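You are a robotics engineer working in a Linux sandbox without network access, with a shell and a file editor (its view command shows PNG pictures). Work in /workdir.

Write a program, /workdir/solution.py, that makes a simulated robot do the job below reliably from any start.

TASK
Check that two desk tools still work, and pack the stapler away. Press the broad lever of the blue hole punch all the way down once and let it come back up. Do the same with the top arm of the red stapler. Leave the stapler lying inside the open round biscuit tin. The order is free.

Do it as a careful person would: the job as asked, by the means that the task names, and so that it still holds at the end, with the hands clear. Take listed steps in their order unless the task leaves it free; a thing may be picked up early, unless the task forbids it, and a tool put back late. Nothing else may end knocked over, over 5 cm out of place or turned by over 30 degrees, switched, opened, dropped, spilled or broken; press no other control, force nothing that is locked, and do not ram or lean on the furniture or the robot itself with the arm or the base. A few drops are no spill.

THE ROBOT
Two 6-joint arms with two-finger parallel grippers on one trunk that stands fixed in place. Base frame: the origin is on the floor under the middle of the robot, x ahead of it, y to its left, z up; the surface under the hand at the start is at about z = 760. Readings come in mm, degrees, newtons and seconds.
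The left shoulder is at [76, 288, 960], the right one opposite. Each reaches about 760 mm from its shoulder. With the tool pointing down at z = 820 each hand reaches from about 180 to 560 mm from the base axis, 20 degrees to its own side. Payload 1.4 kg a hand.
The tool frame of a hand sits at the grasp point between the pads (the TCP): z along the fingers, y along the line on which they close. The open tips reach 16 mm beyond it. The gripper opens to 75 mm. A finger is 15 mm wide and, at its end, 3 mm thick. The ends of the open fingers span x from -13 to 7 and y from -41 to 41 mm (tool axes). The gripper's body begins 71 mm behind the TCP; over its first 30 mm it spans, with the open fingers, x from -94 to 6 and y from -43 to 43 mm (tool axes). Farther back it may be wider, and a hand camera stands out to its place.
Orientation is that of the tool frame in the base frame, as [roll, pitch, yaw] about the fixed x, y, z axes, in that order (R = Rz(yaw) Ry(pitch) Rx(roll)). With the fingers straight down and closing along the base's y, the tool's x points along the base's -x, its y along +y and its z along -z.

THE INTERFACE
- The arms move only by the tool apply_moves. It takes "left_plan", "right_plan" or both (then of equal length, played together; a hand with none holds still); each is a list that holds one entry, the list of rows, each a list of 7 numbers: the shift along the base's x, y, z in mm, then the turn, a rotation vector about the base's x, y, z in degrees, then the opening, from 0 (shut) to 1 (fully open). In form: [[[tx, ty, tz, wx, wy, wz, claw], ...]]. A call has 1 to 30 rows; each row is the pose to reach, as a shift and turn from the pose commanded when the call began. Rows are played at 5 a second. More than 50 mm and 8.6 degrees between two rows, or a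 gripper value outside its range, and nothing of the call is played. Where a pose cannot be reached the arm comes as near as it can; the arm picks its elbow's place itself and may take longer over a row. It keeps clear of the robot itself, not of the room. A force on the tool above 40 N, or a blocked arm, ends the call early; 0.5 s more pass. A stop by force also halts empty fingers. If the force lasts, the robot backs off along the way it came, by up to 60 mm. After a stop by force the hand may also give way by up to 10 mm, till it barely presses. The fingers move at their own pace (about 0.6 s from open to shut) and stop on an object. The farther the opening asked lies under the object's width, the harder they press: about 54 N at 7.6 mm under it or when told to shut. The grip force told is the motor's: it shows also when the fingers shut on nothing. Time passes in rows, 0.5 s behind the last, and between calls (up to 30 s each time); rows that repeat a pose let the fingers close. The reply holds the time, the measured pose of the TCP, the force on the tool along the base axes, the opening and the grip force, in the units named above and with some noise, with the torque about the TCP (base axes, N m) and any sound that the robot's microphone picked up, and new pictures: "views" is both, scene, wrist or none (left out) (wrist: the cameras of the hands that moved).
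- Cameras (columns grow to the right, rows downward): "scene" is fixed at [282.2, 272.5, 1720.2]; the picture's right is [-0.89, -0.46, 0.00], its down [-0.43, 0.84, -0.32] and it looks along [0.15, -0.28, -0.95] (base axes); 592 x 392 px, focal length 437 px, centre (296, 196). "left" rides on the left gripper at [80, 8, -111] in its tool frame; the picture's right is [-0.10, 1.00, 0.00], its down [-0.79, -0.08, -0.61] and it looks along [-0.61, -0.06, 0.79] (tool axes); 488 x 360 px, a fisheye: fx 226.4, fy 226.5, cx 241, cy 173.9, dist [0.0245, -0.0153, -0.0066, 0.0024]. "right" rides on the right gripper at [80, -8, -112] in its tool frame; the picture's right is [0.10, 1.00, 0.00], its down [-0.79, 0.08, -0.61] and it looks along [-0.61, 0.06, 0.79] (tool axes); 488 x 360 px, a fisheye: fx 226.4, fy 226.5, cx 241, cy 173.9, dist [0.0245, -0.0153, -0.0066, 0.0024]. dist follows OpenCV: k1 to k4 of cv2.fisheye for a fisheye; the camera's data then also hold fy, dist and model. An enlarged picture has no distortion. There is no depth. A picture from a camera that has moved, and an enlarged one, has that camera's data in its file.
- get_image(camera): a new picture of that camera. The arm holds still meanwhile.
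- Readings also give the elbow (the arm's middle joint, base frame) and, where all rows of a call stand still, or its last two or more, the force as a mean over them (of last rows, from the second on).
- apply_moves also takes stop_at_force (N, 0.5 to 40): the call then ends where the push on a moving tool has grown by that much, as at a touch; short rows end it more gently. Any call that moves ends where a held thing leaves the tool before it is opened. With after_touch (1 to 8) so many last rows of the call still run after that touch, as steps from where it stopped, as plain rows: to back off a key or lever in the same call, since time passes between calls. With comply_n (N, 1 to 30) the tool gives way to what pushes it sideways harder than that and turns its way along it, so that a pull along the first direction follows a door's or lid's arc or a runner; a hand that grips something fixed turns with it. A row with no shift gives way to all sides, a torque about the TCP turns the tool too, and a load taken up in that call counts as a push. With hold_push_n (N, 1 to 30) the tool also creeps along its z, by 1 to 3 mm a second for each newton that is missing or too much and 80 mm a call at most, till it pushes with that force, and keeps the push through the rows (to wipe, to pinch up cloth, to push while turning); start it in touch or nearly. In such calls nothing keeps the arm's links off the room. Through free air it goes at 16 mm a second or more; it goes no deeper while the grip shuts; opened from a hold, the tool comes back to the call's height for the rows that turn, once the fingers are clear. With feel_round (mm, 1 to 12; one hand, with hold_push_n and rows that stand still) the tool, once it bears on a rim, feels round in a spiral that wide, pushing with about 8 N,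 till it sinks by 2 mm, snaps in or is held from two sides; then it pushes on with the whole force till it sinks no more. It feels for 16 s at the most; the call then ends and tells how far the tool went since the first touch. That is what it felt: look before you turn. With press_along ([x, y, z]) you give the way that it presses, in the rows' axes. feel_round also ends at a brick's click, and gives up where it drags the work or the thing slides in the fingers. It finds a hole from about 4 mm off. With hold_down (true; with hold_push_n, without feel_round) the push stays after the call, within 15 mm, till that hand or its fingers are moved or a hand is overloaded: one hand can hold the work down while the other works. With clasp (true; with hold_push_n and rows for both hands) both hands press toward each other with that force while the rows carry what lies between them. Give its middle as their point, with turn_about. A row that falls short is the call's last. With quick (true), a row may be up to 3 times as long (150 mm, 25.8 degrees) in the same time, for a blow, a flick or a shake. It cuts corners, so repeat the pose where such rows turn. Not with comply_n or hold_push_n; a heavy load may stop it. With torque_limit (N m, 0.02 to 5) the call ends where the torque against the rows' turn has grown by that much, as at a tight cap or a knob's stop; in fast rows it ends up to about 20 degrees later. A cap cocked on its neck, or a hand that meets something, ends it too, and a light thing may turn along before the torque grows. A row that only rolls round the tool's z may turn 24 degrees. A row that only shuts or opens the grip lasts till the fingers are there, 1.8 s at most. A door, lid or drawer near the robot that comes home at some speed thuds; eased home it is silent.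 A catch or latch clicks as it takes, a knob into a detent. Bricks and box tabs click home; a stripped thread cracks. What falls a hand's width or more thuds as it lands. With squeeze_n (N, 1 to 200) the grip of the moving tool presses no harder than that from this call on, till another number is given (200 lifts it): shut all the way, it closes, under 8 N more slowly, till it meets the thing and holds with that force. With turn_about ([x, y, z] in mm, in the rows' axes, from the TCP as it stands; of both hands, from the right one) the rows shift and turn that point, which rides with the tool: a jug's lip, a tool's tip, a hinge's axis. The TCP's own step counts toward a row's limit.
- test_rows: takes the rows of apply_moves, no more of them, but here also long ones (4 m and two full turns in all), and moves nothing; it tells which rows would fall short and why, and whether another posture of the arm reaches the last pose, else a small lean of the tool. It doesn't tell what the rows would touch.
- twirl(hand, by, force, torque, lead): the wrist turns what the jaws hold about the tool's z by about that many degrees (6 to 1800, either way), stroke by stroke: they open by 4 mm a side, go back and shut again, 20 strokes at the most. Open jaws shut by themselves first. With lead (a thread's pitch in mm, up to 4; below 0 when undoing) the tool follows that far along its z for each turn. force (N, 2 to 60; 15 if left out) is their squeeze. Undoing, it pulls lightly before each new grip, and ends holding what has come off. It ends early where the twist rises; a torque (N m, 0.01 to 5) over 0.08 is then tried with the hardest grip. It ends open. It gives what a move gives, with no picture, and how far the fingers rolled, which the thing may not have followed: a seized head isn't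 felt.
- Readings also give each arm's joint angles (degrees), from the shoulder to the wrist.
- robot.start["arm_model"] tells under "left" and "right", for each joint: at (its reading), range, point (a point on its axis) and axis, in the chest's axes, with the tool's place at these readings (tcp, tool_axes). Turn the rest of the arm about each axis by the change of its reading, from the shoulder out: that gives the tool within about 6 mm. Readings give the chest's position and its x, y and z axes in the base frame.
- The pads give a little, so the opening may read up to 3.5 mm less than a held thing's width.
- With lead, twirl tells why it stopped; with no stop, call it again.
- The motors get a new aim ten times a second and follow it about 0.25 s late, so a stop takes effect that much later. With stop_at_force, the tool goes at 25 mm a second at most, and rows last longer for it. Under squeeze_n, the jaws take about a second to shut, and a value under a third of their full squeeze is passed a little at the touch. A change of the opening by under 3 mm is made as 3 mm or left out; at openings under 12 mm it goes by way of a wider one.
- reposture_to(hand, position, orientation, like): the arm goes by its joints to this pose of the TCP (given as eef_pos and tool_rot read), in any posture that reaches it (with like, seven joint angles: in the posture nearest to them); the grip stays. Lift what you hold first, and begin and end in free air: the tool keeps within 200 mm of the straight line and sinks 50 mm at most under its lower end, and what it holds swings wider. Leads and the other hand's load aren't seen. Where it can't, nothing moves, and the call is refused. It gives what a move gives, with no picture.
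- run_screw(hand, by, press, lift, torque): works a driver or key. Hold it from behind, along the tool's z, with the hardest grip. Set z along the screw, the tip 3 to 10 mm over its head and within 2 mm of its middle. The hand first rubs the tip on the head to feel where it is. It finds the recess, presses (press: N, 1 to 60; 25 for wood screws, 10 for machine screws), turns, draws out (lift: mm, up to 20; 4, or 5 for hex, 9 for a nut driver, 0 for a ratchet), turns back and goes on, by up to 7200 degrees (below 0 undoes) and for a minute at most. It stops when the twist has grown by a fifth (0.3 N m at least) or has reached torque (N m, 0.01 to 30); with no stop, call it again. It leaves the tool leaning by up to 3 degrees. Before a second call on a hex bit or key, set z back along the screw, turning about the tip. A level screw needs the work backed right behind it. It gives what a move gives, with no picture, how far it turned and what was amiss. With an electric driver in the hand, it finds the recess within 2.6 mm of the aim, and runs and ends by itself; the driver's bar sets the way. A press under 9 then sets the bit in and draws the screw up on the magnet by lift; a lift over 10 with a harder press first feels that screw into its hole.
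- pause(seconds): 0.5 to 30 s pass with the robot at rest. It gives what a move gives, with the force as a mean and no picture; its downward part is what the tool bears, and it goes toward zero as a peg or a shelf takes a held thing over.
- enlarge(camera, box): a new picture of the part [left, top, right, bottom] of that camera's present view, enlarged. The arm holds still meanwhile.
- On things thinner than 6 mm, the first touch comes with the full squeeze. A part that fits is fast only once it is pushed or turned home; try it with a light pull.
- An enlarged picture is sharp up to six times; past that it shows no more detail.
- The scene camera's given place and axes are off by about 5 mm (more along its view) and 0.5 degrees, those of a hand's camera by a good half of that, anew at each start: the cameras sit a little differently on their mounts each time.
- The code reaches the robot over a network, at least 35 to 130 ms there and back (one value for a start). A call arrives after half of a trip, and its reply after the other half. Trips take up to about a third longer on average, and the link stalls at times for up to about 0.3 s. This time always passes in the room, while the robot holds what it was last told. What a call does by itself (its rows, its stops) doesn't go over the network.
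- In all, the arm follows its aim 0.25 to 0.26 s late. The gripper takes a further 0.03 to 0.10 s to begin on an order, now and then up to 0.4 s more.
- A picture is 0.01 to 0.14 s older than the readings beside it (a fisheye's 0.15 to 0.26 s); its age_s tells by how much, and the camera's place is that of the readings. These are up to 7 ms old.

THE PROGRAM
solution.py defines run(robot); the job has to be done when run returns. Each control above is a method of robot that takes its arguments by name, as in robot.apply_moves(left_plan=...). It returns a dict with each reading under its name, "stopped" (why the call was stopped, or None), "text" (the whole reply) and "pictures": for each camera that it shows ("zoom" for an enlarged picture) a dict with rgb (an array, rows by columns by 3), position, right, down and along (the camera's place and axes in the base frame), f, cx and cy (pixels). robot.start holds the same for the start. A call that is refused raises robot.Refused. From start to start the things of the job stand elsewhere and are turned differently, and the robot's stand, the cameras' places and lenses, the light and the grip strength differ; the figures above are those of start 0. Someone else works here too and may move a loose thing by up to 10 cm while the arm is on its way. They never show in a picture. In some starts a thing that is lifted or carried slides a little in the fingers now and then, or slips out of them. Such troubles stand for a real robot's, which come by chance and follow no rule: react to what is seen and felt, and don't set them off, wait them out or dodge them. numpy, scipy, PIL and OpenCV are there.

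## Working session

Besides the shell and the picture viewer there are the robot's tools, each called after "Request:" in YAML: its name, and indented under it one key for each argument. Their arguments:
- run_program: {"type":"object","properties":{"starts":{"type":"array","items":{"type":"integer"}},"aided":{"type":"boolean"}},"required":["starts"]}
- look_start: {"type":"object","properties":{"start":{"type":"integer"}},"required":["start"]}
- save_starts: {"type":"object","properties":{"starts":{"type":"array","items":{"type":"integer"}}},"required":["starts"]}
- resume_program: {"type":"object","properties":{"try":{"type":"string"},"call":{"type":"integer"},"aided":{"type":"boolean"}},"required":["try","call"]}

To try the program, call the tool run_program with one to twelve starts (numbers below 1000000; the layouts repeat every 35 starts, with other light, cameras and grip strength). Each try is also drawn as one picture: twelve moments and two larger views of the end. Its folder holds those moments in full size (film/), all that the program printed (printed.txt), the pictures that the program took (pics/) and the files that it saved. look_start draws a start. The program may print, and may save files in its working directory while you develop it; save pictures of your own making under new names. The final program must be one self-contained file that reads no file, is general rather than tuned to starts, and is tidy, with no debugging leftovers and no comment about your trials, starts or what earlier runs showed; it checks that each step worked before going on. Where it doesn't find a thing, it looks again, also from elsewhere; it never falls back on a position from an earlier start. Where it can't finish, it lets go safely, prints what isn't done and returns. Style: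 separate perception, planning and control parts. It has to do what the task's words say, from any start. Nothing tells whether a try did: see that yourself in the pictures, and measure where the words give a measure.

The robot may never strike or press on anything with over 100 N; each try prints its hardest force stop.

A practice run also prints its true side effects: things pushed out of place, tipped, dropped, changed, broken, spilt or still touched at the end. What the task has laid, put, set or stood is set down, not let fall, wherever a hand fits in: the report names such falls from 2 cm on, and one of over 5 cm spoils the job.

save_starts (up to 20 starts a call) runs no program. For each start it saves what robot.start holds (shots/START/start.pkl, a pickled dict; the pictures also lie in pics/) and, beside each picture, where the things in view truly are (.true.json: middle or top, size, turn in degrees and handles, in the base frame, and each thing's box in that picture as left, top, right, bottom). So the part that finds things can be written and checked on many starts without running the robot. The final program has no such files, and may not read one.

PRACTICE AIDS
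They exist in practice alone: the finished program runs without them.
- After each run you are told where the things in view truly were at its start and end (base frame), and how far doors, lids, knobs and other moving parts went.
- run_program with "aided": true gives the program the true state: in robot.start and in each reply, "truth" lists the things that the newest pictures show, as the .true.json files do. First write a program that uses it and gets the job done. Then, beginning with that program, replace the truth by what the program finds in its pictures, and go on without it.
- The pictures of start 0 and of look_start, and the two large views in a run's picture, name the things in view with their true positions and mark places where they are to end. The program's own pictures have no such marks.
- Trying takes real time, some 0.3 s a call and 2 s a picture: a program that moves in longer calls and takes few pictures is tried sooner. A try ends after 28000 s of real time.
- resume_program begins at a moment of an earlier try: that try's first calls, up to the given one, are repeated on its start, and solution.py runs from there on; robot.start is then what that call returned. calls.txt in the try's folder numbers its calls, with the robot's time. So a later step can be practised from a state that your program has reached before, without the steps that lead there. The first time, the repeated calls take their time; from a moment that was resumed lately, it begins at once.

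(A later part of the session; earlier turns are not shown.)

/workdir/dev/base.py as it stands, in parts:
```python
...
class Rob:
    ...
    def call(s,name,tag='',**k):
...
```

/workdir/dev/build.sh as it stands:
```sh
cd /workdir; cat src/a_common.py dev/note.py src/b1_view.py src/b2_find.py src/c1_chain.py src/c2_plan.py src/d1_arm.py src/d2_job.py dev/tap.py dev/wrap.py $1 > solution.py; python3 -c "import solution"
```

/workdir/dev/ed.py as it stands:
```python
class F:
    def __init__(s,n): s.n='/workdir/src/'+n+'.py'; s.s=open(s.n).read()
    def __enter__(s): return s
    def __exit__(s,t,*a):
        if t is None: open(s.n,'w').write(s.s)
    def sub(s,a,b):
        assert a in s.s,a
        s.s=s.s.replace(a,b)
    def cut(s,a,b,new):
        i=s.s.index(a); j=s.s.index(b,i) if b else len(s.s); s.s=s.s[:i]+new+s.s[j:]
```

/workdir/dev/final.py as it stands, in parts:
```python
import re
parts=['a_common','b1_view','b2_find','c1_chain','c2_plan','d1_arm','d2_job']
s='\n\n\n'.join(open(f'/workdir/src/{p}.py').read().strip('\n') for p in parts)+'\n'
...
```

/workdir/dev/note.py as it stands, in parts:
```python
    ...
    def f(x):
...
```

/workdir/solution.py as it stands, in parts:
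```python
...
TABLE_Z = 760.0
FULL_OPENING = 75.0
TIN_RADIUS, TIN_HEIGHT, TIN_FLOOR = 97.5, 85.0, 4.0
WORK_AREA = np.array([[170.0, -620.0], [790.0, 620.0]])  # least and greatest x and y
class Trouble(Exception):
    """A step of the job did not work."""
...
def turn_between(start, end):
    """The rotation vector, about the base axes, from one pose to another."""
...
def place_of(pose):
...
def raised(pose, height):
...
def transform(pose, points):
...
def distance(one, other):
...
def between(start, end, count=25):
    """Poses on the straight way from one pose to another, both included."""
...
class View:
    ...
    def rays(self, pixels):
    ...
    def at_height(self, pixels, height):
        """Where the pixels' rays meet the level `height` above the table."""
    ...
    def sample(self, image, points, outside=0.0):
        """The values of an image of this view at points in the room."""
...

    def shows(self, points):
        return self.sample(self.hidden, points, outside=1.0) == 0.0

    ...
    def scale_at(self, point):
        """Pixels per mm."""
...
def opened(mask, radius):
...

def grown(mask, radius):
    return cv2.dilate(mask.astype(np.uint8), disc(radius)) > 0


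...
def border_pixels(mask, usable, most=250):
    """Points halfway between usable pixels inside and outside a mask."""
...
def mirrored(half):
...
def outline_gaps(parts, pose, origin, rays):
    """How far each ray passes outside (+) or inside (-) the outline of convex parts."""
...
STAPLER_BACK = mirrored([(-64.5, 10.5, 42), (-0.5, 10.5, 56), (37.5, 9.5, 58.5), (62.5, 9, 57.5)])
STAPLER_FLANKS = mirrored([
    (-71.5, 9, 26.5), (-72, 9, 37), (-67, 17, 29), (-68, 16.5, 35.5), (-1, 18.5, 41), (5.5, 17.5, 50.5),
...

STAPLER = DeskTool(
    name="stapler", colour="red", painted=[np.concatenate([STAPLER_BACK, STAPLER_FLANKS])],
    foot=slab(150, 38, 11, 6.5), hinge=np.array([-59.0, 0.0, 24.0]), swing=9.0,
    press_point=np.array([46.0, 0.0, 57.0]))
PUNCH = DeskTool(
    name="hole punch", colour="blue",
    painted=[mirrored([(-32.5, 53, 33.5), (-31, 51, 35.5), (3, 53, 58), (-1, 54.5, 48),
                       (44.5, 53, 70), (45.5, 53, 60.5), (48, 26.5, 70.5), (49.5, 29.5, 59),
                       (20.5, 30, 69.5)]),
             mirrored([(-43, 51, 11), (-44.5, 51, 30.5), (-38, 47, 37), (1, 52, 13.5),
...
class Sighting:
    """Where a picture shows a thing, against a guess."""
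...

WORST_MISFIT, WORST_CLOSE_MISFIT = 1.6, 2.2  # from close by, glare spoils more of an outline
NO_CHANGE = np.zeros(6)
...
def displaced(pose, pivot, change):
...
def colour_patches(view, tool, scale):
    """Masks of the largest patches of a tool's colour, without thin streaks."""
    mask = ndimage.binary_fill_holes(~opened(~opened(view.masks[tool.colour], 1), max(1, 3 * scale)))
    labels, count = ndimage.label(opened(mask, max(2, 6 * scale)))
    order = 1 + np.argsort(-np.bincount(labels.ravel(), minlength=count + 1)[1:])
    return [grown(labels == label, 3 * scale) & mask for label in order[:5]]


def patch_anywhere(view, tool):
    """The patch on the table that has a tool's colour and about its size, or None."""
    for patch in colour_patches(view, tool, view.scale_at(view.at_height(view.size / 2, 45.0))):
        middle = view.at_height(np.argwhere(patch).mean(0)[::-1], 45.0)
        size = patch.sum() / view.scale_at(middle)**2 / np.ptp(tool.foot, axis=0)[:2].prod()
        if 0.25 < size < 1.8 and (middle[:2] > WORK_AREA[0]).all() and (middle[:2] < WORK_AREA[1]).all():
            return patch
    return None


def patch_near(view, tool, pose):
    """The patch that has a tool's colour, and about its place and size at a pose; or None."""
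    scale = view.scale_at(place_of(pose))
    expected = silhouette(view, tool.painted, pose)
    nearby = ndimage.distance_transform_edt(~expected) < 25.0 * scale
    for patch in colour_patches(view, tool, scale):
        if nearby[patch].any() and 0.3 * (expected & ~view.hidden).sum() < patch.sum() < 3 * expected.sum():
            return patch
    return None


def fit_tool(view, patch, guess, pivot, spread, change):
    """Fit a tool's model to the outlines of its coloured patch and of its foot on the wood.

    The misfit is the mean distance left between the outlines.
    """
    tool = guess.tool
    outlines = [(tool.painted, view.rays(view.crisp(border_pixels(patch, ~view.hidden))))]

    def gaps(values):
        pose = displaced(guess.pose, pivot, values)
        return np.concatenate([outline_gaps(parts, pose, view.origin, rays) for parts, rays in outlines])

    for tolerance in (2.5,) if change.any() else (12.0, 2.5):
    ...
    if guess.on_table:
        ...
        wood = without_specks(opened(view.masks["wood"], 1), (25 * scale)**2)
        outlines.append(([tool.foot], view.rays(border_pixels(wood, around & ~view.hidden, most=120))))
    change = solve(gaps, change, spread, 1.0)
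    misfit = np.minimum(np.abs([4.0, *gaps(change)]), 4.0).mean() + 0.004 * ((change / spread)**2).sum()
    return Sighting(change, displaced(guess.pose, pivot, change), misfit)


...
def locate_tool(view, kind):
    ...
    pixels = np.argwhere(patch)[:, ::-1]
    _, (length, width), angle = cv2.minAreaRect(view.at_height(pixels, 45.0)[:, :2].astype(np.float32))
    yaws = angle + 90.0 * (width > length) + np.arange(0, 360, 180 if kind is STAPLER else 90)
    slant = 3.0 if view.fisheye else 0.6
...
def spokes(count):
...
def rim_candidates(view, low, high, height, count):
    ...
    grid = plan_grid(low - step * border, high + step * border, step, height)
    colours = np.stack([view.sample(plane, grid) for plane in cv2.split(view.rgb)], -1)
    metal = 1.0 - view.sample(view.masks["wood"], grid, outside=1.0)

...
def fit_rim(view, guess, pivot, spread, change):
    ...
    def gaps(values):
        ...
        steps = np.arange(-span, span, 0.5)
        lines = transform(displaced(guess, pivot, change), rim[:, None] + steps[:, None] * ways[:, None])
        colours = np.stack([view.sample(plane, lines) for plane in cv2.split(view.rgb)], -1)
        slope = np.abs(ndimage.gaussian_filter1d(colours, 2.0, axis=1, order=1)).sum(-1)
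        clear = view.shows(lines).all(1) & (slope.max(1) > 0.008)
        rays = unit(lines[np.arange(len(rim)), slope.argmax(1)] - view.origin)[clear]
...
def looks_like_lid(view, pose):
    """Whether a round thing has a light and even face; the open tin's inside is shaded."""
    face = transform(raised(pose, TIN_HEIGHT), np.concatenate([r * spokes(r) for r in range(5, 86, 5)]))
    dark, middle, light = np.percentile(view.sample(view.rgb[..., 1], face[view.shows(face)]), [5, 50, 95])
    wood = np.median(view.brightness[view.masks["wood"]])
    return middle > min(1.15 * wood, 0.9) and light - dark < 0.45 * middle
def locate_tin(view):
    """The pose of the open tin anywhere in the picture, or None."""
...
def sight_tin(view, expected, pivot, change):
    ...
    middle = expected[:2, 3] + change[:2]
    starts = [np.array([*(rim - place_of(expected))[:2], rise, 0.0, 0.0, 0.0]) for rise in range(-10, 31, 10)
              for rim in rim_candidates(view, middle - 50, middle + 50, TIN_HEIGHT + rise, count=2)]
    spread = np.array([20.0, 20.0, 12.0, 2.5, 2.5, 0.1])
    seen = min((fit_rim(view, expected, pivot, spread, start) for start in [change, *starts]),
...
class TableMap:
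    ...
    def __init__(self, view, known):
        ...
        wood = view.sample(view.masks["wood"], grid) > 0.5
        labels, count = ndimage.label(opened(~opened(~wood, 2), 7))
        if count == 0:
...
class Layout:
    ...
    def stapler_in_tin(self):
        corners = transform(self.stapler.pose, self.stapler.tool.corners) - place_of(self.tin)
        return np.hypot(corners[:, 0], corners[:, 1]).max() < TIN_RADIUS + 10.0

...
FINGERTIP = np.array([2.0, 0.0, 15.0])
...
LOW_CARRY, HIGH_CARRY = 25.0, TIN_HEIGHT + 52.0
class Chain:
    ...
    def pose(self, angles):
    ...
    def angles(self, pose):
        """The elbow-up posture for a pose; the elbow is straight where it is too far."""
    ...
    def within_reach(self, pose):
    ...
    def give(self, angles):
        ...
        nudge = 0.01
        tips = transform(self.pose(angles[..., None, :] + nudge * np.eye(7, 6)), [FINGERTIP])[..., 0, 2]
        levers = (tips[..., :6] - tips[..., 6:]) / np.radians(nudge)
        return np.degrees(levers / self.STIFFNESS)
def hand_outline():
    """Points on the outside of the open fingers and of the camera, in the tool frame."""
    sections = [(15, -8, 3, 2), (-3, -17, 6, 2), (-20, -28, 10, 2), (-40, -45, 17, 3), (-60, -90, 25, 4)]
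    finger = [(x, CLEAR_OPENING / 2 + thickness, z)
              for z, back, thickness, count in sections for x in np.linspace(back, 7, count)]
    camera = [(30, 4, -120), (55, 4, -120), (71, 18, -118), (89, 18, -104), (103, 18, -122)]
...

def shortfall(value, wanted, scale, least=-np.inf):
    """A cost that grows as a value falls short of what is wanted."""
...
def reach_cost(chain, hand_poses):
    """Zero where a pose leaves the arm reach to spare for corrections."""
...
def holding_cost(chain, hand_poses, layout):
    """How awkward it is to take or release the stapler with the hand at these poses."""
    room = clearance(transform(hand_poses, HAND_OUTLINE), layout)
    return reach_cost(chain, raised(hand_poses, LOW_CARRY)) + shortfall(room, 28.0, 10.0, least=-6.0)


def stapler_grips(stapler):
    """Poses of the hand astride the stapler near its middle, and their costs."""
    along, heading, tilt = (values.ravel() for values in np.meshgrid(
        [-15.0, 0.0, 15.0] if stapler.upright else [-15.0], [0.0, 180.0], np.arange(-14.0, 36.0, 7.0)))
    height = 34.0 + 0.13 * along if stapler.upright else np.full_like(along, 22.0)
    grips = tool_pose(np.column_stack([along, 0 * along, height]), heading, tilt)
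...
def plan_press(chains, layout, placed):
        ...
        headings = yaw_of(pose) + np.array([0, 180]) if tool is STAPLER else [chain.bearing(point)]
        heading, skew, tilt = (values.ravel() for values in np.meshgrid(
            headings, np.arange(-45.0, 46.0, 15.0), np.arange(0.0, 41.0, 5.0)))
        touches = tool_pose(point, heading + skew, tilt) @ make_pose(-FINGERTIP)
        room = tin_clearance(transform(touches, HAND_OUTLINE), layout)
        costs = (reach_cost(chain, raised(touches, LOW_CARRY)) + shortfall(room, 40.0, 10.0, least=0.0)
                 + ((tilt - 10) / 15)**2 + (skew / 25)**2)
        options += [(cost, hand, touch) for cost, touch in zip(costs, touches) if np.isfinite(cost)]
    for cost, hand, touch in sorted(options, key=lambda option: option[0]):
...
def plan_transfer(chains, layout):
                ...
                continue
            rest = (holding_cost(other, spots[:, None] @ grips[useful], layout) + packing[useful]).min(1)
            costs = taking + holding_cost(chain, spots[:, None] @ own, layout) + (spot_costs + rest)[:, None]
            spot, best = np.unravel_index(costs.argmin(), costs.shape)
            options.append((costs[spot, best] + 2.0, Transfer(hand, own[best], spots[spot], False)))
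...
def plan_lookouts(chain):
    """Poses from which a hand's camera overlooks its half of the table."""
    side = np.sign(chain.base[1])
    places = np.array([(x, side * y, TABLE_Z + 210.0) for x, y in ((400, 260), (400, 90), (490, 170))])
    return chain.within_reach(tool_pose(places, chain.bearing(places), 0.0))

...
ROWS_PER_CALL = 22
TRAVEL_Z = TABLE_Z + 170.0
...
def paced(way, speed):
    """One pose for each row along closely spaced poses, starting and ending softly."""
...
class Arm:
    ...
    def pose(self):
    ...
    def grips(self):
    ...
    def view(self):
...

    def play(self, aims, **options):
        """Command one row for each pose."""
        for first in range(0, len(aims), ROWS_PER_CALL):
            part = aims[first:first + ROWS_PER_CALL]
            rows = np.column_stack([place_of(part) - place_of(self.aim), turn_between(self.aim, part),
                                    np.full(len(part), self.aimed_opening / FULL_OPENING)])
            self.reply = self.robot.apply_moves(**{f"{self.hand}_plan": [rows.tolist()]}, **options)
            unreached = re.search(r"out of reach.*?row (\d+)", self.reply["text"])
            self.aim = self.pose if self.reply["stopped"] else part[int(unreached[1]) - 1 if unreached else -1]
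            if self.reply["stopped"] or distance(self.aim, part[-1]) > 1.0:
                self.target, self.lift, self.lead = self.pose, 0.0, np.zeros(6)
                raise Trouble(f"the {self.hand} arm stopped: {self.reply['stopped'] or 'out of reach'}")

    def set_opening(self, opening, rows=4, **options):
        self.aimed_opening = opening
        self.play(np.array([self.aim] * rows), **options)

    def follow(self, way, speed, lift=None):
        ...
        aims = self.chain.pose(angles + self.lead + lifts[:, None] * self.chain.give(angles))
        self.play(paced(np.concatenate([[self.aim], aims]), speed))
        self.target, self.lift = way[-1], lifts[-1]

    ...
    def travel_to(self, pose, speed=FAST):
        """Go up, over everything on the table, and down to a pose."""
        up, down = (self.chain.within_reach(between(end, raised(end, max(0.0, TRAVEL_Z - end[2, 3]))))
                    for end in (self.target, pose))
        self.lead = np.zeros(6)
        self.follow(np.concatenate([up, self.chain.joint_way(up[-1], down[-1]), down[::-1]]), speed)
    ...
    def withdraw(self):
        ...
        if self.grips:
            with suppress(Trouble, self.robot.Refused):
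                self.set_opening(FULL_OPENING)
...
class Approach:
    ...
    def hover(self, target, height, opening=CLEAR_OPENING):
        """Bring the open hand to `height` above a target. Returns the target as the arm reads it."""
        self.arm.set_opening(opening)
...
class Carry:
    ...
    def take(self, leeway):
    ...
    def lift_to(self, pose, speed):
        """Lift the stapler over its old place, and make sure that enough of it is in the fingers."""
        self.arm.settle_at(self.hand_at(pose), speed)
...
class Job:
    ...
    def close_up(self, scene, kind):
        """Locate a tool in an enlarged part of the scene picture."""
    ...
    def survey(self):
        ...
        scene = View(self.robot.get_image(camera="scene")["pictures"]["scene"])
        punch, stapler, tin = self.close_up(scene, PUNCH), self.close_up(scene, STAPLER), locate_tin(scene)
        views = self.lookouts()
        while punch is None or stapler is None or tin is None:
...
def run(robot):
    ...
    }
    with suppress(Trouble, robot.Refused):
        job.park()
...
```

```bash
cd /workdir/dev && cp -r ../src ../dev/src_before_tidy && python3 - <<'E'
from ed import *
with F('b2_find') as f:
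    f.cut("STAPLER_FLANKS = mirrored([","STAPLER = DeskTool",'''STAPLER_FLANKS = mirrored([(-71.5, 9, 26.5), (-72, 9, 37), (-67, 17, 29), (-68, 16.5, 35.5),
                           (-1, 18.5, 41), (5.5, 17.5, 50.5), (43.5, 17.5, 45.5), (39, 18, 51),
                           (63.5, 15, 46), (62, 15.5, 52), (68.5, 7, 45), (68, 6, 54)])

''')
    f.sub('''    mask = ndimage.binary_fill_holes(~opened(~opened(view.masks[tool.colour], 1), max(1, 3 * scale)))
''','''    mask = ndimage.binary_fill_holes(closed(opened(view.masks[tool.colour], 1), max(1, 3 * scale)))
''')
    f.sub("opened(~opened(~wood, 2), 7)","opened(closed(wood, 2), 7)")
    f.sub('''        if 0.25 < size < 1.8 and (middle[:2] > WORK_AREA[0]).all() and (middle[:2] < WORK_AREA[1]).all():
''','''        if 0.25 < size < 1.8 and (middle[:2] == np.clip(middle[:2], *WORK_AREA)).all():
''')
    f.sub('''    for patch in colour_patches(view, tool, scale):
        if nearby[patch].any() and 0.3 * (expected & ~view.hidden).sum() < patch.sum() < 3 * expected.sum():
''','''    least, most = 0.3 * (expected & ~view.hidden).sum(), 3 * expected.sum()
    for patch in colour_patches(view, tool, scale):
        if nearby[patch].any() and least < patch.sum() < most:
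''')
    f.sub('''        return np.concatenate([outline_gaps(parts, pose, view.origin, rays) for parts, rays in outlines])
''','''        return np.hstack([outline_gaps(parts, pose, view.origin, rays) for parts, rays in outlines])
''')
    f.sub('''        outlines.append(([tool.foot], view.rays(border_pixels(wood, around & ~view.hidden, most=120))))
''','''        border = border_pixels(wood, around & ~view.hidden, most=120)
        outlines.append(([tool.foot], view.rays(border)))
''')
    f.sub('''    misfit = np.minimum(np.abs([4.0, *gaps(change)]), 4.0).mean() + 0.004 * ((change / spread)**2).sum()
    return Sighting(change, displaced(guess.pose, pivot, change), misfit)
''','''    mean_gap = np.minimum(np.abs([4.0, *gaps(change)]), 4.0).mean()
    surprise = 0.004 * ((change / spread)**2).sum()
    return Sighting(change, displaced(guess.pose, pivot, change), mean_gap + surprise)
''')
    f.sub('''    _, (length, width), angle = cv2.minAreaRect(view.at_height(pixels, 45.0)[:, :2].astype(np.float32))
''','''    from_above = view.at_height(pixels, LEVER_HEIGHT)[:, :2]
    _, (length, width), angle = cv2.minAreaRect(from_above.astype(np.float32))
''')
    f.sub('''    for patch in colour_patches(view, tool, view.scale_at(view.at_height(view.size / 2, 45.0))):
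        middle = view.at_height(np.argwhere(patch).mean(0)[::-1], 45.0)
''','''    scale = view.scale_at(view.at_height(view.size / 2, LEVER_HEIGHT))
    for patch in colour_patches(view, tool, scale):
        middle = view.at_height(np.argwhere(patch).mean(0)[::-1], LEVER_HEIGHT)
''')
    f.sub('''WORST_MISFIT, WORST_CLOSE_MISFIT =''','''LEVER_HEIGHT = 45.0  # about where a tool's coloured patch lies above the table
WORST_MISFIT, WORST_CLOSE_MISFIT =''')
    f.sub('''        lines = transform(displaced(guess, pivot, change), rim[:, None] + steps[:, None] * ways[:, None])
        colours = np.stack([view.sample(plane, lines) for plane in cv2.split(view.rgb)], -1)
        slope = np.abs(ndimage.gaussian_filter1d(colours, 2.0, axis=1, order=1)).sum(-1)
''','''        across = rim[:, None] + steps[:, None] * ways[:, None]
        lines = transform(displaced(guess, pivot, change), across)
        slope = np.abs(ndimage.gaussian_filter1d(view.colours(lines), 2.0, axis=1, order=1)).sum(-1)
''')
    f.sub('''    colours = np.stack([view.sample(plane, grid) for plane in cv2.split(view.rgb)], -1)
''','''    colours = view.colours(grid)
''')
    f.sub('''    face = transform(raised(pose, TIN_HEIGHT), np.concatenate([r * spokes(r) for r in range(5, 86, 5)]))
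    dark, middle, light = np.percentile(view.sample(view.rgb[..., 1], face[view.shows(face)]), [5, 50, 95])
''','''    rings = np.concatenate([radius * spokes(radius) for radius in range(5, 86, 5)])
    face = transform(raised(pose, TIN_HEIGHT), rings)
    dark, middle, light = np.percentile(view.colours(face[view.shows(face)])[:, 1], [5, 50, 95])
''')
    f.sub('''    starts = [np.array([*(rim - place_of(expected))[:2], rise, 0.0, 0.0, 0.0]) for rise in range(-10, 31, 10)
''','''    starts = [np.array([*(rim - place_of(expected))[:2], rise, 0.0, 0.0, 0.0])
              for rise in range(-10, 31, 10)
''')
with F('b1_view') as f:
    f.sub('''def grown(mask, radius):''','''def closed(mask, radius):
    return ~opened(~mask, radius)


def grown(mask, radius):''')
    f.sub('''    def shows(self, points):''','''    def colours(self, points):
        return np.stack([self.sample(plane, points) for plane in cv2.split(self.rgb)], -1)

    def shows(self, points):''')
with F('c1_chain') as f:
    f.sub('''        tips = transform(self.pose(angles[..., None, :] + nudge * np.eye(7, 6)), [FINGERTIP])[..., 0, 2]
''','''        nudged = self.pose(angles[..., None, :] + nudge * np.eye(7, 6))
        tips = transform(nudged, [FINGERTIP])[..., 0, 2]
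''')
with F('c2_plan') as f:
    f.sub('''    sections = [(15, -8, 3, 2), (-3, -17, 6, 2), (-20, -28, 10, 2), (-40, -45, 17, 3), (-60, -90, 25, 4)]
''','''    sections = [(15, -8, 3, 2), (-3, -17, 6, 2), (-20, -28, 10, 2), (-40, -45, 17, 3),
                (-60, -90, 25, 4)]
''')
    f.sub('''    return reach_cost(chain, raised(hand_poses, LOW_CARRY)) + shortfall(room, 28.0, 10.0, least=-6.0)
''','''    cramped = shortfall(room, 28.0, 10.0, least=-6.0)
    return reach_cost(chain, raised(hand_poses, LOW_CARRY)) + cramped
''')
    f.sub('''    along, heading, tilt = (values.ravel() for values in np.meshgrid(
        [-15.0, 0.0, 15.0] if stapler.upright else [-15.0], [0.0, 180.0], np.arange(-14.0, 36.0, 7.0)))
''','''    along, heading, tilt = combinations([-15.0, 0.0, 15.0] if stapler.upright else [-15.0],
                                        [0.0, 180.0], np.arange(-14.0, 36.0, 7.0))
''')
    f.sub('''        heading, skew, tilt = (values.ravel() for values in np.meshgrid(
            headings, np.arange(-45.0, 46.0, 15.0), np.arange(0.0, 41.0, 5.0)))
''','''        heading, skew, tilt = combinations(headings, range(-45, 46, 15), range(0, 41, 5))
''')
    f.sub('''def shortfall(''','''def combinations(*choices):
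    return [values.ravel() for values in np.meshgrid(*choices)]


def shortfall(''')
    f.sub('''        costs = (reach_cost(chain, raised(touches, LOW_CARRY)) + shortfall(room, 40.0, 10.0, least=0.0)
                 + ((tilt - 10) / 15)**2 + (skew / 25)**2)
''','''        costs = (reach_cost(chain, raised(touches, LOW_CARRY)) + ((tilt - 10) / 15)**2
                 + (skew / 25)**2 + shortfall(room, 40.0, 10.0, least=0.0))
''')
    f.sub('''            rest = (holding_cost(other, spots[:, None] @ grips[useful], layout) + packing[useful]).min(1)
            costs = taking + holding_cost(chain, spots[:, None] @ own, layout) + (spot_costs + rest)[:, None]
''','''            retaking = holding_cost(other, spots[:, None] @ grips[useful], layout)
            onward = spot_costs + (retaking + packing[useful]).min(1)
            costs = taking + holding_cost(chain, spots[:, None] @ own, layout) + onward[:, None]
''')
    f.sub('''    side = np.sign(chain.base[1])
    places = np.array([(x, side * y, TABLE_Z + 210.0) for x, y in ((400, 260), (400, 90), (490, 170))])
''','''    places = np.array([(x, np.sign(chain.base[1]) * y, TABLE_Z + 210.0)
                       for x, y in ((400, 260), (400, 90), (490, 170))])
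''')
with F('d1_arm') as f:
    f.cut("    def play(self, aims","    def set_opening",'''    def play(self, aims, **options):
        """Command one row for each pose, in a single call."""
        rows = np.column_stack([place_of(aims) - place_of(self.aim), turn_between(self.aim, aims),
                                np.full(len(aims), self.aimed_opening / FULL_OPENING)])
        try:
            self.reply = self.robot.apply_moves(**{f"{self.hand}_plan": [rows.tolist()]}, **options)
        except self.robot.Refused as refusal:
            raise Trouble(f"a move of the {self.hand} arm was refused: {refusal}") from refusal
        stopped = self.reply["stopped"]
        last_row = re.search(r"out of reach.*?row (\\d+)", self.reply["text"])
        self.aim = self.pose if stopped else aims[int(last_row[1]) - 1 if last_row else -1]
        if stopped or distance(self.aim, aims[-1]) > 1.0:
            self.target, self.lift, self.lead = self.pose, 0.0, np.zeros(6)
            raise Trouble(stopped or f"the {self.hand} arm cannot go on along its way")

''')
    f.sub('''        self.play(paced(np.concatenate([[self.aim], aims]), speed))
''','''        aims = paced(np.concatenate([[self.aim], aims]), speed)
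        for first in range(0, len(aims), ROWS_PER_CALL):
            self.play(aims[first:first + ROWS_PER_CALL])
''')
    f.sub('''        up, down = (self.chain.within_reach(between(end, raised(end, max(0.0, TRAVEL_Z - end[2, 3]))))
                    for end in (self.target, pose))
''','''        def rise_from(end):
            return self.chain.within_reach(between(end, raised(end, max(0, TRAVEL_Z - end[2, 3]))))

        up, down = rise_from(self.target), rise_from(pose)
''')
    f.sub("suppress(Trouble, self.robot.Refused)","suppress(Trouble)")
with F('d2_job') as f:
    f.sub('''"""Bring the open hand to `height` above a target. Returns the target as the arm reads it."""''','''"""Bring the open hand `height` above a target. Returns the target as the arm reads it."""''')
    f.sub('''"""Lift the stapler over its old place, and make sure that enough of it is in the fingers."""''','''"""Lift the stapler over its old place, and make sure that it has not slid down."""''')
    f.sub('''        punch, stapler, tin = self.close_up(scene, PUNCH), self.close_up(scene, STAPLER), locate_tin(scene)
''','''        punch, stapler = self.close_up(scene, PUNCH), self.close_up(scene, STAPLER)
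        tin = locate_tin(scene)
''')
    f.sub("suppress(Trouble, robot.Refused)","suppress(Trouble)")
E
python3 final.py && cd .. && python3 -c "import solution" && sed -n '/^class Approach/,$p' solution.py
```

```text
1326 lines; over 100: 0 max 100
unused []
class Approach:
    """Guides a hand to a resting tool by its camera, and notices if the tool is moved."""

    STAYED_PUT = 14.0  # two sightings of a tool that has not moved lie closer than this

    def __init__(self, arm, placed, leeway):
        self.arm, self.placed, self.leeway = arm, placed, leeway
        self.seen = Sighting(NO_CHANGE, placed.pose, 0.0)

    def look(self, expected, change, limit):
        seen = sight_tool(self.arm.view(), expected, self.arm.pivot, RESTING_SPREAD, change)
        if (seen is None or np.linalg.norm((seen.change - change)[:2]) > limit
                or abs(seen.change[5]) > self.leeway / 4):
            raise Trouble(f"the {self.placed.tool.name} is not where it was")
        return seen

    def hover(self, target, height, opening=CLEAR_OPENING):
        """Bring the open hand `height` above a target. Returns the target as the arm reads it."""
        self.arm.set_opening(opening)
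        self.arm.travel_to(backed(target, height + 15.0))
        for limit in (self.leeway, self.STAYED_PUT):
            self.seen = self.look(self.placed, self.seen.change, limit)
            self.arm.align(self.seen)
            self.arm.settle_at(backed(self.arm.corrected(target), height))
        return self.arm.corrected(target)

    def confirm(self):
        self.look(Placed(self.placed.tool, self.seen.pose), NO_CHANGE, self.STAYED_PUT)

    def lever_is_up(self):
        view, down = self.arm.view(), replace(self.placed, tool=self.placed.tool.pressed())
        up, down = (sight_tool(view, placed, self.arm.pivot, RESTING_SPREAD, self.seen.change)
                    for placed in (self.placed, down))
        return down is None or (up is not None and down.misfit > 0.65 * up.misfit)


def push_lever(arm, placed, touch):
    """Push harder step by step until the lever is at its stop, then let it up.

    Returns whether it was heard or felt to go its whole way.
    """
    motions = placed.pose @ placed.tool.lever_motion(np.linspace(0.0, 1.0, 9))
    arc = transform(motions, [placed.tool.press_point])[:, 0]
    arc -= arc[0]
    stroke = -arc[-1, 2]

    def push(force, depth):
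        shift = [*(np.interp(depth, -arc[:, 2], arc[:, axis]) for axis in (0, 1)), -depth]
        arm.line_to(shifted(touch, shift), GENTLE, lift=-force)
        return touch[2, 3] - arm.pose[2, 3]

    depth, heard, felt = push(2.0, 0.0), False, False
    bottom = stroke + min(depth, 0.0)
    for force in np.linspace(6.0, GREATEST_PUSH, 7):
        depth = push(force, min(depth, stroke + 10.0))
        if heard or depth > stroke + 22.0:
            break
        heard = depth > 0.5 * stroke and "thud" in arm.reply["text"]
        felt = depth > bottom and arm.upward_force > GREATEST_PUSH - 7.0
    push(0.0, 0.0)
    return heard or felt


class Carry:
    """Takes the stapler, carries it and sets it down, watching how it sits in the fingers."""

    def __init__(self, arm, layout, transfer):
        self.arm, self.layout, self.transfer = arm, layout, transfer
        self.stapler = layout.stapler.tool
        self.grip = self.first_grip = transfer.grip

    def run(self, leeway):
        self.take(leeway)
        origin = self.arm.pose @ np.linalg.inv(self.grip)
        try:
            self.bring()
            if self.transfer.into_tin:
                self.enter_tin()
        except Trouble:
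            self.put_back(origin @ self.grip)
            raise
        self.set_down(self.hand_at(self.transfer.goal))

    def take(self, leeway):
        arm, upright = self.arm, self.stapler.upright
        approach = Approach(arm, self.layout.stapler, leeway)
        target = approach.hover(self.layout.stapler.pose @ self.grip, 55.0,
                                CLEAR_OPENING if upright else FULL_OPENING)
        arm.line_to(backed(target, 27.0), GENTLE)
        approach.confirm()
        arm.settle_at(target, GENTLE)
        approach.confirm()
        # A hard grip on a stapler that lies on its side would work its lever.
        arm.set_opening(44.0 if upright else 60.0, rows=2)
        arm.set_opening(0.0, rows=5, squeeze_n=200 if upright else 18)
        self.check_grip()
        self.first_grip = self.grip
        arm.lift, arm.lead = STAPLER_WEIGHT, np.zeros(6)

    def check_grip(self):
        """See how the stapler sits in the fingers now. Returns the view past it."""
        view, hand = self.arm.view(), self.arm.pose
        if not self.arm.grips:
            raise Trouble("the stapler is not in the fingers")
        view.hide([finger_sections(self.arm.opening).reshape(-1, 3)], hand)
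        planned = Placed(self.stapler, hand @ np.linalg.inv(self.transfer.grip), on_table=False)
        seen = sight_tool(view, planned, hand, HELD_SPREAD)
        if seen is None:
            raise Trouble("the stapler does not sit well in the fingers")
        self.grip = np.linalg.inv(seen.pose) @ hand
        view.hide([self.stapler.corners], seen.pose)
        return view

    def hand_at(self, poses):
        return self.arm.corrected(carrying_poses(self.arm.chain, self.stapler, poses, self.grip))

    def lift_to(self, pose, speed):
        """Lift the stapler over its old place, and make sure that it has not slid down."""
        self.arm.settle_at(self.hand_at(pose), speed)
        self.check_grip()
        if self.grip[2, 3] > self.first_grip[2, 3] + 10.0:
            raise Trouble("the stapler has slid down in the fingers")

    def bring(self):
        way = plan_carry(self.arm.chain, self.layout, self.transfer)
        lifted = raised(self.layout.stapler.pose, LOW_CARRY)
        self.lift_to(lifted, GENTLE)
        if distance(lifted, way[0]) > 1.0:
            self.lift_to(way[0], STEADY)
        self.arm.follow(self.hand_at(way), STEADY)
        self.arm.settle_at(self.hand_at(way[-1]))

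    def enter_tin(self):
        """Centre the stapler over the tin, and lower it past the rim while the tin stays put."""
        arm, change = self.arm, NO_CHANGE
        for height in (TIN_HEIGHT + 30.0, TIN_HEIGHT + 14.0, 45.0):
            seen = sight_tin(self.check_grip(), self.layout.tin, arm.pivot, change)
            if seen is None or (change.any() and np.linalg.norm((seen.change - change)[:2]) > 15.0):
                raise Trouble("the tin is not where it was")
            change = seen.change
            arm.offset = change[:3]
            arm.settle_at(self.hand_at(raised(self.transfer.goal, height)), GENTLE)
        self.check_grip()

    def set_down(self, rest):
        """Lower the stapler until the surface bears it, then release it and rise."""
        arm = self.arm
        arm.settle_at(raised(rest, 14.0), GENTLE)
        stalls = 0
        while stalls < 2:
            height = arm.pose[2, 3] - rest[2, 3]
            if height < -35.0:
                raise Trouble("nothing bears the stapler")
            arm.line_to(raised(rest, height - 8.0), GENTLE, lift=STAPLER_WEIGHT - 4.0 * stalls)
            stalls = stalls + 1 if arm.pose[2, 3] - rest[2, 3] > height - 3.0 else 0
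        arm.line_to(raised(rest, height), GENTLE, lift=0.0)
        width = arm.opening
        arm.set_opening(width + 9.0, rows=3)
        arm.set_opening(min(width + 24.0, FULL_OPENING), rows=2)
        arm.line_to(raised(rest, 70.0), 70.0)

    def put_back(self, rest):
        """Return the stapler to where it was taken, if it is still in the fingers."""
        arm = self.arm
        arm.set_opening(0.0)
        if arm.grips:
            if np.linalg.norm((place_of(rest) - place_of(arm.pose))[:2]) > 25.0:
                above = raised(rest, HIGH_CARRY)
                arm.settle_at(raised(arm.target, above[2, 3] - arm.target[2, 3]))
                arm.travel_to(above, STEADY)
            self.set_down(rest)


class Job:
    """Carries out the task, checking each step and repeating those that fail."""

    ATTEMPTS = 7

    def __init__(self, robot):
        self.robot = robot
        self.arms = {hand: Arm(robot, hand) for hand in HANDS}
        self.chains = {hand: arm.chain for hand, arm in self.arms.items()}
        self.came_back = {}  # for each tool that has been pressed

    def close_up(self, scene, kind):
        """Locate a tool in an enlarged part of the scene picture."""
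        patch = patch_anywhere(scene, kind)
        if patch is None:
            return None
        middle = np.argwhere(patch).mean(0)[::-1]
        half = 110.0 * scene.scale_at(scene.at_height(middle, 45.0))
        box = np.concatenate([np.maximum(middle - half, 0), np.minimum(middle + half, scene.size)])
        reply = self.robot.enlarge(camera="scene", box=box.astype(int).tolist())
        return locate_tool(View(reply["pictures"]["zoom"]), kind)

    def lookouts(self):
        """Views of the table from above, by each hand's camera in turn."""
        for arm in self.arms.values():
            for pose in plan_lookouts(arm.chain):
                arm.travel_to(pose)
                yield arm.view()
            arm.park()

    def survey(self):
        """Find the things with the scene camera, and with the hands' cameras those it misses."""
        self.park()
        scene = View(self.robot.get_image(camera="scene")["pictures"]["scene"])
        punch, stapler = self.close_up(scene, PUNCH), self.close_up(scene, STAPLER)
        tin = locate_tin(scene)
        views = self.lookouts()
        while punch is None or stapler is None or tin is None:
            view = next(views, None)
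            if view is None:
                raise Trouble("the hole punch, the stapler or the tin is nowhere to be seen")
            punch = punch or locate_tool(view, PUNCH)
            stapler = stapler or locate_tool(view, STAPLER)
            tin = locate_tin(view) if tin is None else tin
        self.park()
        return Layout(scene, punch, stapler, tin)

    def park(self):
        for arm in self.arms.values():
            arm.park()

    def press(self, kind, leeway):
        """Press a tool's lever, unless that has been done. Returns whether it came back up."""
        if kind not in self.came_back:
            layout = self.survey()
            placed = layout.punch if kind is PUNCH else layout.stapler
            hand, touch = plan_press(self.chains, layout, placed)
            arm = self.arms[hand]
            approach = Approach(arm, placed, leeway)
            touch = approach.hover(touch, 25.0)
            arm.set_opening(PRESS_OPENING)
            arm.settle_at(raised(touch, 10.0), GENTLE)
            approach.confirm()
            if not push_lever(arm, placed, touch):
                raise Trouble(f"the {kind.name} did not go all the way down")
            self.came_back[kind] = True
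            arm.line_to(raised(touch, 45.0))
            arm.set_opening(CLEAR_OPENING)
            self.came_back[kind] = approach.lever_is_up()
        return self.came_back[kind]

    def pack(self, leeway):
        """Move the stapler until it is seen in the tin."""
        for _ in range(4):
            layout = self.survey()
            if layout.stapler_in_tin():
                return True
            transfer = plan_transfer(self.chains, layout)
            Carry(self.arms[transfer.hand], layout, transfer).run(leeway)
        raise Trouble("the stapler is still not in the tin")

    def attempt(self, step, *arguments):
        """Try a step a few times, trusting the hand's camera more each time."""
        for failures in range(self.ATTEMPTS):
            try:
                return step(*arguments, leeway=36.0 + 7.0 * failures)
            except (Trouble, self.robot.Refused) as trouble:
                print(f"Setback: {trouble}.")
                for arm in self.arms.values():
                    arm.withdraw()
        return False


def run(robot):
    job = Job(robot)
    results = {
        "pressing the hole punch and letting it come back up": job.attempt(job.press, PUNCH),
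        "pressing the stapler and letting it come back up": job.attempt(job.press, STAPLER),
        "putting the stapler into the tin": job.attempt(job.pack),
    }
    with suppress(Trouble):
        job.park()
    undone = [step for step, done in results.items() if not done]
    print("Not done: " + "; ".join(undone) + "." if undone else "Done.")
```

```bash
cd /workdir/dev && python3 - <<'E'
from ed import *
with F('b2_find') as f: f.sub("< TIN_RADIUS + 10.0","< TIN_RADIUS + 20.0")
with F('d2_job') as f:
    f.sub("scene.at_height(middle, 45.0)","scene.at_height(middle, LEVER_HEIGHT)")
    f.sub('''    def take(self, leeway):
''','''    def take(self, leeway):
        """Go down astride the stapler, looking on the way, and grip it."""
''')
E
sh build.sh && python3 t17.py | tail -1 && python3 t24.py 018 | head -4 && python3 final.py && md5sum ../solution.py
```

```text
 [[2.78, 3.19, 0.52], [4.89, 6.51, 0.6], [6.5, 9.02, 0.63]]
61
none []
bad []
best [0.3 0.5 0.5]
1327 lines; over 100: 0 max 100
unused []
a85bff4bd100519d03e1d77217c6d64d  ../solution.py
```

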